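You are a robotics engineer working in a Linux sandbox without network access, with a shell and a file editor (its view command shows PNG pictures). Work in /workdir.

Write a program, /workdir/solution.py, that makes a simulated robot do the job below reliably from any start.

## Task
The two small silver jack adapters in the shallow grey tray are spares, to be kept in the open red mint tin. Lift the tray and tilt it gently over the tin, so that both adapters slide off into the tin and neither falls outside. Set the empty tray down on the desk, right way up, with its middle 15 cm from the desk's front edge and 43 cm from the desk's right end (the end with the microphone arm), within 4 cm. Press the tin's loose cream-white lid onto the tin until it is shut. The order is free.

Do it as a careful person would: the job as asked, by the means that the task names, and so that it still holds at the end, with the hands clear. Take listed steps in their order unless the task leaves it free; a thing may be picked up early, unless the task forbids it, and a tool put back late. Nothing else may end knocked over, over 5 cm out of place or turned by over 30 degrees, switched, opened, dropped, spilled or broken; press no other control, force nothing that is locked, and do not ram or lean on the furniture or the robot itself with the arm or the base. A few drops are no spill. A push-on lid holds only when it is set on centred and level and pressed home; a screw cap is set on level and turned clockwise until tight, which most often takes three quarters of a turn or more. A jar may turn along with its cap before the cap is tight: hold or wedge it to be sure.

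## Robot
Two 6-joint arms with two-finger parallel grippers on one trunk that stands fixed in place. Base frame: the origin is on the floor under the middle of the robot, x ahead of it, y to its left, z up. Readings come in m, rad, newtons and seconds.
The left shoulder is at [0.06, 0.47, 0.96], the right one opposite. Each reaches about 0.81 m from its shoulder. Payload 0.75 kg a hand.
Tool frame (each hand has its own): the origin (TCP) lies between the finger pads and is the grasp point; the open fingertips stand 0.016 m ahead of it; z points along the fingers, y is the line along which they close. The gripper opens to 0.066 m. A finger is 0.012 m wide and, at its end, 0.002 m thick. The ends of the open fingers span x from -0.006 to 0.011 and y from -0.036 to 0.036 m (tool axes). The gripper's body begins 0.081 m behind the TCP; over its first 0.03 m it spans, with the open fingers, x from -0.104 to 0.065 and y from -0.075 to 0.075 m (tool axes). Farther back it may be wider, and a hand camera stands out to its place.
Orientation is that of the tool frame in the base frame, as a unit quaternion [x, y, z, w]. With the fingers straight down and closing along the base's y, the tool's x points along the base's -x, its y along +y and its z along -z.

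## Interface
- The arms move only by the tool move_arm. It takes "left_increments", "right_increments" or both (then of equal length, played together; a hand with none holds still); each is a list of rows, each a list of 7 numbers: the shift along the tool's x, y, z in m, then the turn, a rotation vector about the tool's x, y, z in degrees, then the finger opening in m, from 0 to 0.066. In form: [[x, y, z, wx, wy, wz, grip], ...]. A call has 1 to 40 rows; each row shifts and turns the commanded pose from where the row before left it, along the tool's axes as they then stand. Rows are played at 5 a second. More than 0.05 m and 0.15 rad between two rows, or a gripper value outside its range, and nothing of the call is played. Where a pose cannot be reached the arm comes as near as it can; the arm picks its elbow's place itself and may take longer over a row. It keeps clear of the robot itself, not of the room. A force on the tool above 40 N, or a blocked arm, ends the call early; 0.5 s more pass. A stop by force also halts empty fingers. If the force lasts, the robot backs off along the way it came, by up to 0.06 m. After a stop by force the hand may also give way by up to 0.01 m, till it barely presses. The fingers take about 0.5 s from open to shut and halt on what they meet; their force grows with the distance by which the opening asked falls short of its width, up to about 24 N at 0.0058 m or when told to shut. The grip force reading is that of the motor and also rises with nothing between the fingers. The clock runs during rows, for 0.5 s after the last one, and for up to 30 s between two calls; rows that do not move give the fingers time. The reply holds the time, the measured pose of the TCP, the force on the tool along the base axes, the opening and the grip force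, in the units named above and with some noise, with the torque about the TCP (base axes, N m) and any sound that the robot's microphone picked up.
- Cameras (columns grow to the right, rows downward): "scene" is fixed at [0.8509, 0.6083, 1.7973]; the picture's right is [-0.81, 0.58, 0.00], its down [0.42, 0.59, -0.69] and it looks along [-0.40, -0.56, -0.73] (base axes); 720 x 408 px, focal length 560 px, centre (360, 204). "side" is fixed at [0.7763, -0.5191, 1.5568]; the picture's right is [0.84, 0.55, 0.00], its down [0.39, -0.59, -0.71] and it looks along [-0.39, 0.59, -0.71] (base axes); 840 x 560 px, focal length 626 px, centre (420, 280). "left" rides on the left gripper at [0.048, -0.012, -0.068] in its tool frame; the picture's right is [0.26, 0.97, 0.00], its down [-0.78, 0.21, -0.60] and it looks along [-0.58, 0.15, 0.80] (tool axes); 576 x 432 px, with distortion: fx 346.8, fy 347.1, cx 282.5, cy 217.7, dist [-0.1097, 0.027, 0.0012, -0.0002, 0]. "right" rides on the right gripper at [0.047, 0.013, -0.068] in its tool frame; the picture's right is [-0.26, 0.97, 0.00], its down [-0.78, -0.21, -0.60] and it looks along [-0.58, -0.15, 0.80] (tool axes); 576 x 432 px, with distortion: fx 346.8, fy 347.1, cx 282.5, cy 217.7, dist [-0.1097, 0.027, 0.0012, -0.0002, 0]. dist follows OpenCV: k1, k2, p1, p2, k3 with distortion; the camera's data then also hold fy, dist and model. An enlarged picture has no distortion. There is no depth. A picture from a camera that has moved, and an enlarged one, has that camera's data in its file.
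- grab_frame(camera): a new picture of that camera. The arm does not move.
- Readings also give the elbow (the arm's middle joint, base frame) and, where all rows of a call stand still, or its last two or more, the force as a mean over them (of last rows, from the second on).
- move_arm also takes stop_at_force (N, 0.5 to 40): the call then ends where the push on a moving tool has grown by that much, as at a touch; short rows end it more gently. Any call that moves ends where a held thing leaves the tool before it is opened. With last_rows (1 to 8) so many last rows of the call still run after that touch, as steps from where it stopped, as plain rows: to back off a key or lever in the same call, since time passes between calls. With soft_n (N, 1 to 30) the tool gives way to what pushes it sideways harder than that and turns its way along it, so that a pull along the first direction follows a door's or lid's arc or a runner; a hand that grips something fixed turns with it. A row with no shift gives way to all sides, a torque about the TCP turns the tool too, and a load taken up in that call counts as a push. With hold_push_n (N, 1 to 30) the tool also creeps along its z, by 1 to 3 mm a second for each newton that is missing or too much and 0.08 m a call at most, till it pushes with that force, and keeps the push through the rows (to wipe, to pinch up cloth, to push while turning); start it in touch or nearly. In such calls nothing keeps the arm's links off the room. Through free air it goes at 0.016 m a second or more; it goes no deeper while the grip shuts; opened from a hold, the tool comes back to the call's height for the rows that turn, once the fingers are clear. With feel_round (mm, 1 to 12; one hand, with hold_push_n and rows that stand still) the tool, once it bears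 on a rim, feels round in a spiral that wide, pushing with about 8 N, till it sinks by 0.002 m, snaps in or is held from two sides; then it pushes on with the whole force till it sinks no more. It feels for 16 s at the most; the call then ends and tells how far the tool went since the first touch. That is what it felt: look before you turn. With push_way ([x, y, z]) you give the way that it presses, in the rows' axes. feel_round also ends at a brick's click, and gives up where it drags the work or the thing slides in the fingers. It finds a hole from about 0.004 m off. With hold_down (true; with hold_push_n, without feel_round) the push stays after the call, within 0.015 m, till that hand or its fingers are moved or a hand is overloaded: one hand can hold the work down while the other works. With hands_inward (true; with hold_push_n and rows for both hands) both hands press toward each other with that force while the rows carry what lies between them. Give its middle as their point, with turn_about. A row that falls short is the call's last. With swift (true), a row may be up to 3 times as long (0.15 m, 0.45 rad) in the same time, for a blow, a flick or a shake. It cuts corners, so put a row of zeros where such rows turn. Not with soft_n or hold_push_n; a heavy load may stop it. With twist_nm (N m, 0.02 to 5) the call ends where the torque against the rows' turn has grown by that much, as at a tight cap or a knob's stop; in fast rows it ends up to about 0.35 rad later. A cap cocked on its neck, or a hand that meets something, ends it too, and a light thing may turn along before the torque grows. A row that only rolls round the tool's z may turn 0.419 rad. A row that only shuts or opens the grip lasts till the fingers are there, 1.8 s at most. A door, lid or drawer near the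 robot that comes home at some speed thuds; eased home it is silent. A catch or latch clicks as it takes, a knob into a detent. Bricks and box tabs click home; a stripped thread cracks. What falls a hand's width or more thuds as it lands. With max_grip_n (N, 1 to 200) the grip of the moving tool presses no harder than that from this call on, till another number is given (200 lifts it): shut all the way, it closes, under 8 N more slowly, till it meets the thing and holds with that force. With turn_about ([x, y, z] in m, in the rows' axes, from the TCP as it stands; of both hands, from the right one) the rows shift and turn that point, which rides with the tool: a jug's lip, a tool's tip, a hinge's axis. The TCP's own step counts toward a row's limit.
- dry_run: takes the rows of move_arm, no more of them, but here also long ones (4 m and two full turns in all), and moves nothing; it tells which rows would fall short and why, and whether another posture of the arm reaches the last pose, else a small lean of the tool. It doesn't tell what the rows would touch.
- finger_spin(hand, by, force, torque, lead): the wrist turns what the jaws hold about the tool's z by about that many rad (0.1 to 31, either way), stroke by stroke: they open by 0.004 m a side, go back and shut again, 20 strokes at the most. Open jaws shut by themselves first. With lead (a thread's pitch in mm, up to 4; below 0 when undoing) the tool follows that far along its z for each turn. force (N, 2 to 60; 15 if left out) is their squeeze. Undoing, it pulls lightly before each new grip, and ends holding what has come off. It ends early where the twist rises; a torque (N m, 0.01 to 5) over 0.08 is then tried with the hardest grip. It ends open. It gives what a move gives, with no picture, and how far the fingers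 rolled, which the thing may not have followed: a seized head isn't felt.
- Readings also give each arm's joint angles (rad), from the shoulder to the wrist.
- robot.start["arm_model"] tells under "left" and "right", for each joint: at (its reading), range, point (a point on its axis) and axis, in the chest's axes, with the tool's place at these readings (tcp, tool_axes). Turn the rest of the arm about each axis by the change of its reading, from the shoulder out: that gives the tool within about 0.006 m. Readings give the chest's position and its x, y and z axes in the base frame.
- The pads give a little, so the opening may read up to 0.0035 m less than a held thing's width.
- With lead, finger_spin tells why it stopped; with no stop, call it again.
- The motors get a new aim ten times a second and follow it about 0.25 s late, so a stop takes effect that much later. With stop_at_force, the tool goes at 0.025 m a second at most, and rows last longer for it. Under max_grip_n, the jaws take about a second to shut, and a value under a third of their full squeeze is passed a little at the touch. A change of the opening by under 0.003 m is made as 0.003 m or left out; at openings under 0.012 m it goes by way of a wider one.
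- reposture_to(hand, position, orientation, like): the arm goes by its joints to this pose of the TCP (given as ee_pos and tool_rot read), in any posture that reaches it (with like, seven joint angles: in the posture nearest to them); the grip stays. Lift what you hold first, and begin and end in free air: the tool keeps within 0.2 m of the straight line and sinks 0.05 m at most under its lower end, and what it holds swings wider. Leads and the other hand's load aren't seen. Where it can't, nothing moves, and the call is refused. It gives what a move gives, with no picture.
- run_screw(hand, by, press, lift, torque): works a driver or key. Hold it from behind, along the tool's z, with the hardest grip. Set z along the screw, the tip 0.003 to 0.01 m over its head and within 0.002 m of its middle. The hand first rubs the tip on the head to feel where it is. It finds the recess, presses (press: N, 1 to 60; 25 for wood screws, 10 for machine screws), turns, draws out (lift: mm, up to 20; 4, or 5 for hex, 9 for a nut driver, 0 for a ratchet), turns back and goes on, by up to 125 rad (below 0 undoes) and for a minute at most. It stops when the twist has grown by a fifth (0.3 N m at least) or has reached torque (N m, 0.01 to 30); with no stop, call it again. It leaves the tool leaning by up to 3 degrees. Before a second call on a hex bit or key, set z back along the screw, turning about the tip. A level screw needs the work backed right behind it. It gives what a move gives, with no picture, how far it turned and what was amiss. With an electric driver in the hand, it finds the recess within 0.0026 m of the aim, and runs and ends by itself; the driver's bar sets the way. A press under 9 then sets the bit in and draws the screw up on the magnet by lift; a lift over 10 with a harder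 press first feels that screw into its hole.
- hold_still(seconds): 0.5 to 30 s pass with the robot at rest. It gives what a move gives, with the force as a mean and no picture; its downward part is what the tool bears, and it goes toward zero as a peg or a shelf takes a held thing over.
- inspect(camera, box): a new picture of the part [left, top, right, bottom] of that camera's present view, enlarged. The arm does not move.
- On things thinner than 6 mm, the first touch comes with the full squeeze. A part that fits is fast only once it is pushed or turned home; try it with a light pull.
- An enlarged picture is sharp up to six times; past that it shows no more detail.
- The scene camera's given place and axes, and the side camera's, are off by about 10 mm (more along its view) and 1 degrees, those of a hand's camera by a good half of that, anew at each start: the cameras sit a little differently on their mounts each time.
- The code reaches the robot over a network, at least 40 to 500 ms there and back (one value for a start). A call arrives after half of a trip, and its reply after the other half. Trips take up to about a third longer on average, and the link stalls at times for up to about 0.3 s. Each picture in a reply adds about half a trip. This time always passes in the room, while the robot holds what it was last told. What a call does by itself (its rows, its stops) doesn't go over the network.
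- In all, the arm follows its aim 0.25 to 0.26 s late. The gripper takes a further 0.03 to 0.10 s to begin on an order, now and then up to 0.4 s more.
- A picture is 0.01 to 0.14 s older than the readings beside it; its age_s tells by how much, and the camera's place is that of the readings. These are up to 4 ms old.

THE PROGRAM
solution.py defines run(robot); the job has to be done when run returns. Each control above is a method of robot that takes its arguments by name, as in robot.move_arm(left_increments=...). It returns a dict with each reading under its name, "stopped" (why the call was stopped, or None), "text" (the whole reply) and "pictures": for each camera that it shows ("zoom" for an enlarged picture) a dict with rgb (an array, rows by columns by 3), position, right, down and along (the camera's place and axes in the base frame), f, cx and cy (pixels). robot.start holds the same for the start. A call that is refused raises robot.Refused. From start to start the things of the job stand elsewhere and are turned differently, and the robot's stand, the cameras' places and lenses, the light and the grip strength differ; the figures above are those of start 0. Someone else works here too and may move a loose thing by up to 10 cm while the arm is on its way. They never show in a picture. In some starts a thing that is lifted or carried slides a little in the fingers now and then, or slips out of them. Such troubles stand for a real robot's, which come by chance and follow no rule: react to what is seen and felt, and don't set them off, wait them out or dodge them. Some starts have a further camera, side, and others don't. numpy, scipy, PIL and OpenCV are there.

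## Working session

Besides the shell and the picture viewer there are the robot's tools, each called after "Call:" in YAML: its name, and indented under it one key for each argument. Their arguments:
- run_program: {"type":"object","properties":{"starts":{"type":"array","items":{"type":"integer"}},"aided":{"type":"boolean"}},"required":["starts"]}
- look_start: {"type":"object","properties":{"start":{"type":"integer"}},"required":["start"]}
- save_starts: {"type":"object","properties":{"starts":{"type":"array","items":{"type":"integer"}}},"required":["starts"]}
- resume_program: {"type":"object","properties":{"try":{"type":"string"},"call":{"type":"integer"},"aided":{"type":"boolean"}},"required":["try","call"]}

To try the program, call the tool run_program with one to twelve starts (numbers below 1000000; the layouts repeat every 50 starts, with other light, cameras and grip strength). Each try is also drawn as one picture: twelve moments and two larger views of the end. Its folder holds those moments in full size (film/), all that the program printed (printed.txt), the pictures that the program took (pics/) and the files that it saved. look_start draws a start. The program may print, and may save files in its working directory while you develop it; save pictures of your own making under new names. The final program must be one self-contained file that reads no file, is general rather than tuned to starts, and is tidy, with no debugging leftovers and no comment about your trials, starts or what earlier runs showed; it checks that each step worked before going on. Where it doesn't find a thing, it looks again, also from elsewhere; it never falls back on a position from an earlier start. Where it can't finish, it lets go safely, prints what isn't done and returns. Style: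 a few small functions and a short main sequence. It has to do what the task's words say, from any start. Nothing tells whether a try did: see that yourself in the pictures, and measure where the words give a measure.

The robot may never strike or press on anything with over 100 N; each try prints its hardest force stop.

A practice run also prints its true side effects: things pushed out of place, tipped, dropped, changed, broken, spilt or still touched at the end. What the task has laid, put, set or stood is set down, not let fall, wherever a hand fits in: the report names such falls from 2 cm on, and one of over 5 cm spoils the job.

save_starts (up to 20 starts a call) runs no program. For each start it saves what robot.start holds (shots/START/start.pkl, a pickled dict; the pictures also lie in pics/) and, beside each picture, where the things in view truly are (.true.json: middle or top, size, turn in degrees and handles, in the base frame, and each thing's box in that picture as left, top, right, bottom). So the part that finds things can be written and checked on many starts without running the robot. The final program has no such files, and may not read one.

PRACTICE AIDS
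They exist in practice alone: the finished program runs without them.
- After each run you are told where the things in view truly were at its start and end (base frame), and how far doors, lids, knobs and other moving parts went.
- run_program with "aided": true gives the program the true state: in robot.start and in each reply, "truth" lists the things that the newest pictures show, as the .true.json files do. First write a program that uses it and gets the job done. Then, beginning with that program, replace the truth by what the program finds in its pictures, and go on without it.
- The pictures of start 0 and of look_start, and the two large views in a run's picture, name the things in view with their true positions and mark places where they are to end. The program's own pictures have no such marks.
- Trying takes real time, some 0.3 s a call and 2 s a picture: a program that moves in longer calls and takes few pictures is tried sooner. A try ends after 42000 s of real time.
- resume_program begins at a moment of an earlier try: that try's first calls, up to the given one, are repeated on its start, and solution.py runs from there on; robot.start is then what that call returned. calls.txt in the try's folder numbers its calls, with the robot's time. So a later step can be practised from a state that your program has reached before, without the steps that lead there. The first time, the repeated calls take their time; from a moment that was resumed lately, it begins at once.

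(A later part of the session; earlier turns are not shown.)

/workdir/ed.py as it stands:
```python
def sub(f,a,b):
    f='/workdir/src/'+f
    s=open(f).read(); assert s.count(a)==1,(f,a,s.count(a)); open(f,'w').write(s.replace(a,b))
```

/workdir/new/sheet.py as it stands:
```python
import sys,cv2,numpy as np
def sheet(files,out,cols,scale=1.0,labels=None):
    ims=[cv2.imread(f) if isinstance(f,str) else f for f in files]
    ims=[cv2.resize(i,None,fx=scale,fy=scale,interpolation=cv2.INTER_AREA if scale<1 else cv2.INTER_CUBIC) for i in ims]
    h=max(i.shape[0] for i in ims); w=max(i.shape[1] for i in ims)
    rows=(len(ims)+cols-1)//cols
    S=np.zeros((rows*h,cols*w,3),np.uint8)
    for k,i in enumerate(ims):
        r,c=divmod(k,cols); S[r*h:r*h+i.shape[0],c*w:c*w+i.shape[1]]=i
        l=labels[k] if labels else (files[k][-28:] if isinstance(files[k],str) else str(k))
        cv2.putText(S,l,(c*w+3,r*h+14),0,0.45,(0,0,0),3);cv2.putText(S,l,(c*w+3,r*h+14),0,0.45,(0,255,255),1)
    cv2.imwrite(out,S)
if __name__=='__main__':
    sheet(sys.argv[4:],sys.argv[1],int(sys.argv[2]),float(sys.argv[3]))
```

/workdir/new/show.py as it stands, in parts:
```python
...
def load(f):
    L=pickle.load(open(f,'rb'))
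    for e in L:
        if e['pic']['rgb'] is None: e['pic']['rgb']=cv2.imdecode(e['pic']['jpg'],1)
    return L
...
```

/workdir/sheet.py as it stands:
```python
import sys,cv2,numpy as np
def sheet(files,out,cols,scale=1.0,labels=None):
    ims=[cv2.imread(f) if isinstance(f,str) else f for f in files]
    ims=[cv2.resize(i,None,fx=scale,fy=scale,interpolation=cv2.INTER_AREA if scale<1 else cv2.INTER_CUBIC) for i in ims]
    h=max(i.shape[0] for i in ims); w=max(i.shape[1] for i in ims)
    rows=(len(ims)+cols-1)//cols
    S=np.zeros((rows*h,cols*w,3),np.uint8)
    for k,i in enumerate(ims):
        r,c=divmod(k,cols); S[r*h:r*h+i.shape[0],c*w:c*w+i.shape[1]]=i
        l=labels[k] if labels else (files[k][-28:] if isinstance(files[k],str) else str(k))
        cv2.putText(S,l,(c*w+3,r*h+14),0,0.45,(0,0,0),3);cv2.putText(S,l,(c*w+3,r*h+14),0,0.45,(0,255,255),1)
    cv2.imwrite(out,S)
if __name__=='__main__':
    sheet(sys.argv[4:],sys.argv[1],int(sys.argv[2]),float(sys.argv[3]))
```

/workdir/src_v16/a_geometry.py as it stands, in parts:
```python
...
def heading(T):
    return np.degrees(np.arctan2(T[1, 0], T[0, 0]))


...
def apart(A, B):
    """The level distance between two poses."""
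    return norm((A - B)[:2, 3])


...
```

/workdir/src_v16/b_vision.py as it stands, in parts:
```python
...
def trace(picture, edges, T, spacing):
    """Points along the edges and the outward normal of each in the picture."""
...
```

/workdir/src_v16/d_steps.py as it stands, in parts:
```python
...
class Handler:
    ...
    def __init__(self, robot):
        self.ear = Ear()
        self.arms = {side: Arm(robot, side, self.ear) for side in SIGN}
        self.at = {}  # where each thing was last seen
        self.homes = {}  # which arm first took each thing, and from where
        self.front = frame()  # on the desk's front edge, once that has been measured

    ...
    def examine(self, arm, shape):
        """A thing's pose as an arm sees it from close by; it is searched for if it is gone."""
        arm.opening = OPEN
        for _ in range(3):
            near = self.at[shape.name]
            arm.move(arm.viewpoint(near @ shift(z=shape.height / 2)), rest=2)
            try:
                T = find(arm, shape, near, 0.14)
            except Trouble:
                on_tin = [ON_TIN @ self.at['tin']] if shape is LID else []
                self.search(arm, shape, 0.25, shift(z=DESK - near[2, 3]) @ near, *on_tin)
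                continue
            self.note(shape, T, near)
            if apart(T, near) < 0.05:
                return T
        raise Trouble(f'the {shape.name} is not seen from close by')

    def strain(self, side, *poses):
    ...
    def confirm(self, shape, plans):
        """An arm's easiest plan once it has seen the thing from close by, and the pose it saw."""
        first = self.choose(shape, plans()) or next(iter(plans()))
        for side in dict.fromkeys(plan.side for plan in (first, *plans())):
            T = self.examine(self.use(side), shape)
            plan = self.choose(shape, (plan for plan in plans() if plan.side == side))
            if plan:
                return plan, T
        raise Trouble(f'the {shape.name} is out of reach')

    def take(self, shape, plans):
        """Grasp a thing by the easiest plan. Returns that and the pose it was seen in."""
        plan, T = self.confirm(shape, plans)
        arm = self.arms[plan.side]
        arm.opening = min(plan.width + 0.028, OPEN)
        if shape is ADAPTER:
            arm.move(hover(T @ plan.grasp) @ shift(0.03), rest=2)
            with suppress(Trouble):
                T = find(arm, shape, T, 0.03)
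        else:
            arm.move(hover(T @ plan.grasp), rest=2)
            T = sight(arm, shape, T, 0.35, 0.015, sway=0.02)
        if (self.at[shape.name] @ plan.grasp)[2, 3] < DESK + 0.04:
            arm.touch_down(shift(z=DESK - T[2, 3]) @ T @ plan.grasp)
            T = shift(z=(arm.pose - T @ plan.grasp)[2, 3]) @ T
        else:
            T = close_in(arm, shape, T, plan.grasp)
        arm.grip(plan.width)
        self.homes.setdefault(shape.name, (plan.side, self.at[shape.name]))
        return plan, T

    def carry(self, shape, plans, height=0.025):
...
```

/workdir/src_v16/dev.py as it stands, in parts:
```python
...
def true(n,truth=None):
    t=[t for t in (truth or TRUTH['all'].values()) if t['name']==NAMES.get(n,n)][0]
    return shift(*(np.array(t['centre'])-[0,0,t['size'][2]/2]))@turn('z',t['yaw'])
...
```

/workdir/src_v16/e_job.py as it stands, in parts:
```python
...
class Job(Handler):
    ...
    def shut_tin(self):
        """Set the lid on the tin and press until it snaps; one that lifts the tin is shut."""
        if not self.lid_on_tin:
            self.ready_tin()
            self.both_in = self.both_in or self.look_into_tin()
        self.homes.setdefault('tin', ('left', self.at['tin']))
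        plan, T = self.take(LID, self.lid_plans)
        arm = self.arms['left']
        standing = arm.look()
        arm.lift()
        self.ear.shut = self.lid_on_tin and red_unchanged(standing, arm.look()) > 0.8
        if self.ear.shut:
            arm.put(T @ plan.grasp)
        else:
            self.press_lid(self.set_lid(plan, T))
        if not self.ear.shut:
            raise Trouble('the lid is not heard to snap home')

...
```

```bash
cd /workdir && cat src/log.py src/dev.py && cat brief.sh t154.py && cp -r src src_v16
```

```text
import sys,traceback,time
_fit,_marks,_run,_corner,_refine=fit,adapters_along,run,desk_corner,refine
OUT=open('trace.txt','w')
def say(*a): print(TRUTH.get('call'),*a,file=OUT,flush=True)
def mm(v): return ','.join('%.0f'%(x*1000) for x in v)
def show(T): return mm(T[:3,3])+'/'+','.join('%.0f'%a for a in Rotation.from_matrix(T[:3,:3]).as_euler('xyz',degrees=True))
def fit(picture,shape,guess,span=0.02,turns=(0,),axis='z',sway=0.08,hidden=None,shown=0.2):
    T,q=_fit(picture,shape,guess,span,turns,axis,sway,hidden,shown)
    f=sys._getframe(3);tag=f.f_code.co_name if f.f_code.co_name!='find' else f.f_back.f_code.co_name
    name='tilted' if shape is TILTED_TRAY else shape.name
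    keep(tag,picture,T=T,shape=name,seen=q,guess=guess,span=span,turns=turns,sway=sway,hidden=hidden,call=TRUTH['call'])
    try: t=true(shape.name);e='E %s/%.0f'%(mm(apply(T,(0,0,shape.height/2))-apply(t,(0,0,shape.height/2))),heading(inv(facing(t,T))@T))
    except Exception: e=''
    say('#%d'%(len(LOG)-1),tag,name,'%.2f'%q,show(T),'G',mm((T-guess)[:3,3]),e)
    return T,q
_fingers=fit_fingers
def fit_fingers(picture,tool,opening):
    T,q=_fingers(picture,tool,opening)
    keep('cal',picture,seen=q,tool=T);say('#%d'%(len(LOG)-1),'cal %.2f'%q,mm((inv(picture.pose)@tool-inv(picture.pose)@T)[:3,3]))
    return T,q
def probe(eye,angle):
    t=eye.robot.grab_frame(camera='left').get('truth')
    if not t: return
    g=lambda n:[x for x in t if x['name']==n]
    if not(g('mint tin') and g('badge blank tray')): return
    tin=facing(true('tin',t),WORK);tr_=g('badge blank tray')[0];th=tr_['tilt'];c=apply(inv(tin),tr_['centre']);R=turn('x',-th)
    lip=c+apply(R,(0,.0475,.007));low=c[2]+min(apply(R,(0,.05,.007))[2],apply(R,(0,.05,-.007))[2])-.07
    say('POUR',angle,th,'tin',mm(tin[:2,3]),'lip',mm(lip[:2]),'gap',mm([low]),'ad',[mm(apply(inv(tin),x['centre'])) for x in g('jack adapter')])
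_bar=spot_adapter
def spot_adapter(picture,near,radius):
    try: T=_bar(picture,near,radius)
    except Trouble: keep('bar',picture);say('#%d'%(len(LOG)-1),'bar none');raise
    keep('bar',picture,T=T,shape='adapter');say('#%d'%(len(LOG)-1),'bar',show(T));return T
def adapters_along(picture,tray):
    m=_marks(picture,tray);keep('marks',picture,T=tray,shape='tray',seen=m[0] if m else 0);say('#%d'%(len(LOG)-1),'marks',m and mm(m));return m
_below=reddish_below
def reddish_below(picture,lid):
    r=_below(picture,lid);keep('below',picture,T=lid,shape='lid',seen=r);say('#%d'%(len(LOG)-1),'below',r);return r
_red=red_unchanged
def red_unchanged(a,b):
    r=_red(a,b);say('red_unchanged %.2f'%r);return r
_rings=holds_two
def holds_two(picture,tin):
    n=_rings(picture,tin);keep('above',picture,T=tin,shape='tin',seen=n);say('#%d'%(len(LOG)-1),'rings',n);return n
_sight=sight
def sight(arm,shape,guess,least,span=0.02,**o):
    if shape is TILTED_TRAY: probe(arm,sys._getframe(1).f_locals['angle'])
    return _sight(arm,shape,guess,least,span,**o)
def desk_corner(picture,tray):
    keep('desk',picture,T=tray,shape='tray');return _corner(picture,tray)
def wrap(cls,name,after=None):
    f=getattr(cls,name)
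    def g(s,*a,**k):
        try: r=f(s,*a,**k)
        except Trouble as t: say(name,'TROUBLE',t);raise
        if after: after(s,r,*a,**k)
        return r
    g.__name__=name;setattr(cls,name,g)
def state():
    return [(n,mm(true(n)[:3,3]),round(heading(true(n)))) for n in('tin','lid') if NAMES[n] in TRUTH['all']]
wrap(Arm,'touch_down',lambda s,r,goal,*a:say('touch',s.side,mm((s.pose-goal)[:3,3]),round(s.reading[s.side+'_contact_force'][2])))
wrap(Arm,'grip',lambda s,r,w:say('grip',s.side,s.width))
wrap(Arm,'press',lambda s,r:say('press',s.reading['stopped']))
MOV=open('moves.txt','w')
def mv(s,r,*a,**k):
    f=sys._getframe(3);n=f.f_code.co_name+'<'+f.f_back.f_code.co_name+'<'+f.f_back.f_back.f_code.co_name
    print(TRUTH['call'],s.side[0],n,'pose',','.join('%.1f'%(x*1000) for x in s.pose[:3,3]),'cmd-pose',mm((s.command-s.pose)[:3,3]),'F',np.round(s.reading[s.side+'_contact_force']).astype(int).tolist(),'q',np.degrees(s.reading[s.side+'_joint angles']).round().astype(int).tolist(),'lag',s.lag.round(1).tolist(),'w',s.width,file=MOV,flush=True)
wrap(Arm,'move',mv)
wrap(Arm,'anchor',lambda s,r:say('ANCHOR',s.side,mm(s.pose[:3,3]),mm((s.command-s.pose)[:3,3]),sys._getframe(6).f_code.co_name))
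_move=Arm.move
def move(s,*poses,**k):
    if s.side=='right' and poses and 'studio desk' in TRUTH['all']:
        P=[s.command,*poses];way=[T for A,B in zip(P,P[1:]) for T in between(A,B,.02)]
        g=cdist(np.vstack([forearm('right',T) for T in way]),MICROPHONE+np.r_[TRUTH['all']['studio desk']['top']]-(.18,.172,0)).min()
        if g<.088: say('MIC',round(g*1000),sys._getframe(1).f_code.co_name)
    return _move(s,*poses,**k)
Arm.move=move
wrap(Job,'take',lambda s,r,shape,p:say('took',shape.name,r[0].side,'lean %.0f'%(180-tilt(r[0].grasp)),'to',show(r[0].way[-1]) if r[0].way else ''))
def deskrel(): return mm(true('tray')[:2,3]-np.array(TRUTH['all']['studio desk']['top'][:2])+[.18,.72]) if 'studio desk' in TRUTH['all'] else ''
wrap(Job,'view_desk',lambda s,r,*a:say('DESK',a[1:],'tray rel',show(inv(r[1])@r[0]),'true',deskrel()))
wrap(Job,'examine_tray',lambda s,r:say('TRAY miss',s.goal is not None and show(inv(s.goal)@s.at['tray']),'true',deskrel()))
wrap(Job,'attempt',lambda s,r,step,*a:say('==== STEP',step.__name__,r,state()))
def lidprobe(s,r,*a):
    t=s.arms['left'].robot.grab_frame(camera='left').get('truth')
    if t:
        try: say('LIDON',show(inv(facing(true('tin',t),WORK))@facing(true('lid',t),WORK)))
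        except Exception: pass
wrap(Job,'set_lid',lidprobe)
wrap(Arm,'play',lambda s,r,*a: r and say('STOP',s.side,'elbow %.0f'%s.joints[2],r[:80]))
def run(robot):
    try: _run(Spy(robot))
    finally: dump()


# ---- dev
import pickle
np.set_printoptions(precision=4,suppress=True,linewidth=200)
LOG=[];TRUTH={}
def show(T): return 'mm %s deg %s'%((T[:3,3]*1000).round(1),Rotation.from_matrix(T[:3,:3]).as_euler('xyz',degrees=True).round(1))
NAMES={'tin':'mint tin','lid':'mint tin lid','tray':'badge blank tray'}
def true(n,truth=None):
    t=[t for t in (truth or TRUTH['all'].values()) if t['name']==NAMES.get(n,n)][0]
    return shift(*(np.array(t['centre'])-[0,0,t['size'][2]/2]))@turn('z',t['yaw'])
class Spy:
    def __init__(s,robot):
        s.robot=robot;s.start=robot.start;s.Refused=robot.Refused;TRUTH['all']={};s.note(robot.start);s.n=0
    def note(s,r):
        for t in r.get('truth') or []: TRUTH['all'][t['name']]=t
        if r.get('truth'): TRUTH['last']=r['truth']
        for k,p in (r.get('pictures') or {}).items(): TRUTH['pic']=p
        TRUTH['time']=r.get('time_s')
        for line in r.get('text','').split('\n'):
            if 'say' in globals() and any(w in line.lower() for w in ('click','thud','sound','heard','slip')): say('SOUND',line[:200])
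    def __getattr__(s,k):
        f=getattr(s.robot,k)
        def g(**a):
            r=f(**a);s.note(r);s.n+=1;TRUTH['call']=s.n;return r
        return g
def keep(tag,picture,**k): LOG.append(dict(tag=tag,pic=TRUTH['pic'],pose=picture.pose,truth=dict(TRUTH['all']),last=TRUTH.get('last'),**k))
def dump():
    for e in LOG: e['pic']=dict(e['pic'],rgb=None,jpg=cv2.imencode('.jpg',e['pic']['rgb'],[cv2.IMWRITE_JPEG_QUALITY,97,cv2.IMWRITE_JPEG_SAMPLING_FACTOR,cv2.IMWRITE_JPEG_SAMPLING_FACTOR_444])[1])
    pickle.dump(LOG,open('log.pkl','wb'))
def tr(robot,names=('mint tin','mint tin lid'),cam='scene'):
    t=robot.grab_frame(camera=cam)['truth']
    print('TRUTH',[(x['name'][-4:],x['centre'],x['yaw'],x['tilt']) for x in t if x['name'] in names]);return t
#!/bin/bash
# brief.sh run [from] [to] [pattern]
awk -v a=${2:-0} -v b=${3:-99999} '$1>=a && $1<=b' runs/$1/trace.txt | grep -E "${4:-took|TROUBLE|STOP|STEP|red_|rings|DESK|TRAY|MIC|LIDON|SOUND}" | cut -c1-140
from show import *
import os
for d in sorted(glob.glob('runs/0[4-9]*_start*')):
    if not os.path.exists(d+'/log.pkl'): continue
    tr=open(d+'/trace.txt').read().splitlines()
    if not any('STEP return_tin' in l for l in tr): continue
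    took=[int(l.split()[0]) for l in tr if ' took tin' in l or ' took lid' in l]
    try: L=pickle.load(open(d+'/log.pkl','rb'))
    except Exception: continue
    seq=[(e['call'],true('tin',e['truth'].values())) for e in L if 'call' in e and 'mint tin' in e['truth']]
    if not seq or not took: continue
    O=seq[0][1];M=[T for c,T in seq if c<took[0]][-1];E=seq[-1][1]
    if apart(O,M)>.02:
        w=lambda a:round((a+180)%360-180)
        print(d[5:],'orig',(O[:2,3]*1000).round(),'moved by',((M-O)[:2,3]*1000).round(),round(apart(O,M)*1000),w(heading(M)-heading(O)),'| end-moved',((E-M)[:2,3]*1000).round(),round(apart(E,M)*1000),w(heading(E)-heading(M)),'| end-orig',round(apart(E,O)*1000))
```

```bash
cd /workdir && cat > t160.py <<'E'
from show import *
import os
err=[]
for d in sorted(glob.glob('runs/0[4-9]*_start*')):
    if not os.path.exists(d+'/log.pkl') or not os.path.exists(d+'/trace.txt'): continue
    tr=open(d+'/trace.txt').read().splitlines()
    if not any('STEP survey' in l for l in tr): continue
    took=[int(l.split()[0]) for l in tr if ' took tin' in l or ' took lid' in l]
    try: L=pickle.load(open(d+'/log.pkl','rb'))
    except Exception: continue
    seq=[(e['call'],true('tin',e['truth'].values()),e) for e in L if 'call' in e and 'mint tin' in e['truth']]
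    if not seq or not took: continue
    O=seq[0][1]
    s=[e for c,T,e in seq if e['tag']=='search' and e['shape']=='tin' and e['seen']>.55]
    if s: err.append((d[5:],(s[0]['T']-O)[:2,3]*1000,O[:2,3]*1000))
    mv=[(c,T,e) for c,T,e in seq if c<took[0] and apart(T,O)>.02]
    if mv:
        c,T,e=mv[0];prev=[(c0,e0['tag'],e0['shape']) for c0,T0,e0 in seq if c0<c][-1]
        print(d[5:],'orig',(O[:2,3]*1000).round(),'by',((T-O)[:2,3]*1000).round(),round(heading(inv(O)@T)),'between',prev,(c,e['tag'],e['shape']))
E=np.array([e[1] for e in err]);print(len(E),E.mean(0),E.std(0),np.percentile(norm(E,axis=1),[50,90,99,100]))
P=np.array([e[2] for e in err]);print(P.min(0),P.max(0))
E
timeout 550 python3 t160.py
```

```text
044_start10 orig [321.  52.] by [-16. -65.] 2 between (75, 'examine', 'tin') (77, 'take', 'tin')
046_start11 orig [356.  40.] by [ 21. -66.] 1 between (74, 'examine', 'tin') (76, 'take', 'tin')
046_start24 orig [517.  72.] by [ 55. -61.] 1 between (74, 'examine', 'tin') (76, 'take', 'tin')
047_start28 orig [595. 120.] by [67. 31.] 0 between (74, 'examine', 'tin') (76, 'take', 'tin')
047_start37 orig [521. 104.] by [-53.  -6.] -1 between (72, 'examine', 'tin') (74, 'take', 'tin')
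048_start50 orig [623.  44.] by [-45. -53.] -2 between (76, 'examine', 'tin') (78, 'take', 'tin')
048_start52 orig [509.  19.] by [-88. -22.] -4 between (79, 'examine', 'tin') (81, 'take', 'tin')
049_start54 orig [514.  35.] by [55. 61.] 0 between (75, 'examine', 'tin') (77, 'take', 'tin')
049_start61 orig [356.  40.] by [ 32. -55.] 1 between (77, 'examine', 'tin') (79, 'take', 'tin')
049_start69 orig [354.  59.] by [-10. -61.] -2 between (76, 'examine', 'tin') (78, 'take', 'tin')
050_start66 orig [359.  52.] by [-61. -44.] 3 between (96, 'examine', 'tin') (98, 'take', 'tin')
050_start77 orig [532.  67.] by [-51.  -8.] -1 between (74, 'examine', 'tin') (76, 'take', 'tin')
050_start78 orig [595. 120.] by [ 4. 90.] 0 between (80, 'examine', 'tin') (82, 'take', 'tin')
057_start87 orig [521. 104.] by [ 16. -48.] 0 between (107, 'examine', 'tin') (109, 'take', 'tin')
057_start88 orig [547.  79.] by [-63. -74.] -2 between (73, 'examine', 'tin') (75, 'take', 'tin')
057_start89 orig [392.  32.] by [-68. -25.] -3 between (74, 'examine', 'tin') (76, 'take', 'tin')
062_start132 orig [406.  85.] by [ 43. -89.] 0 between (73, 'examine', 'tin') (75, 'take', 'tin')
063_start151 orig [579.   3.] by [48. 83.] 1 between (73, 'examine', 'tin') (75, 'take', 'tin')
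063_start152 orig [509.  19.] by [-55. -74.] 0 between (76, 'examine', 'tin') (78, 'take', 'tin')
063_start154 orig [514.  35.] by [-17.  83.] -2 between (73, 'examine', 'tin') (75, 'take', 'tin')
074_start0 orig [623.  44.] by [-91. -30.] -1 between (80, 'examine', 'tin') (82, 'take', 'tin')
074_start140 orig [408. -95.] by [ -1. -60.] -1 between (97, 'examine', 'tin') (99, 'take', 'tin')
075_start138 orig [547.  79.] by [-3. 77.] -1 between (78, 'examine', 'tin') (80, 'take', 'tin')
075_start44 orig [483. 118.] by [-33. -52.] -1 between (80, 'examine', 'tin') (82, 'take', 'tin')
076_start302 orig [509.  19.] by [49. 38.] 4 between (81, 'examine', 'tin') (83, 'take', 'tin')
076_start314 orig [557.  56.] by [66. 33.] 0 between (78, 'examine', 'tin') (80, 'take', 'tin')
076_start327 orig [532.  67.] by [-61.  -9.] 3 between (76, 'examine', 'tin') (78, 'take', 'tin')
170 [8.1238 0.5481] [15.8391 19.9572] [23.7345 42.5917 55.0713 58.5231]
[321. -95.] [623. 120.]
```

```bash
cd /workdir && cat > e1.py <<'E'
from ed import sub
sub('d_steps.py', """        self.homes = {}  # which arm first took each thing, and from where
""", """        self.homes = {}  # which arm first saw each thing from close by, and where
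""")
sub('d_steps.py', """            if apart(T, near) < 0.05:
                return T
""", """            if apart(T, near) < 0.05:
                self.homes.setdefault(shape.name, (arm.side, self.at[shape.name]))
                return T
""")
sub('d_steps.py', """        self.homes.setdefault(shape.name, (plan.side, self.at[shape.name]))
        return plan, T
""", """        return plan, T
""")
sub('e_job.py', """        self.homes.setdefault('tin', ('left', self.at['tin']))
""", "")
E
python3 e1.py && ./mk.sh log && grep -n "homes" solution.py
```

```text
807:        self.homes = {}  # which arm first saw each thing from close by, and where
853:                self.homes.setdefault(shape.name, (arm.side, self.at[shape.name]))
1281:        home = ON_TIN @ reread(self.homes['tin'][1], seen, self.at['lid'])
1297:        side, home = self.homes['tin']
```

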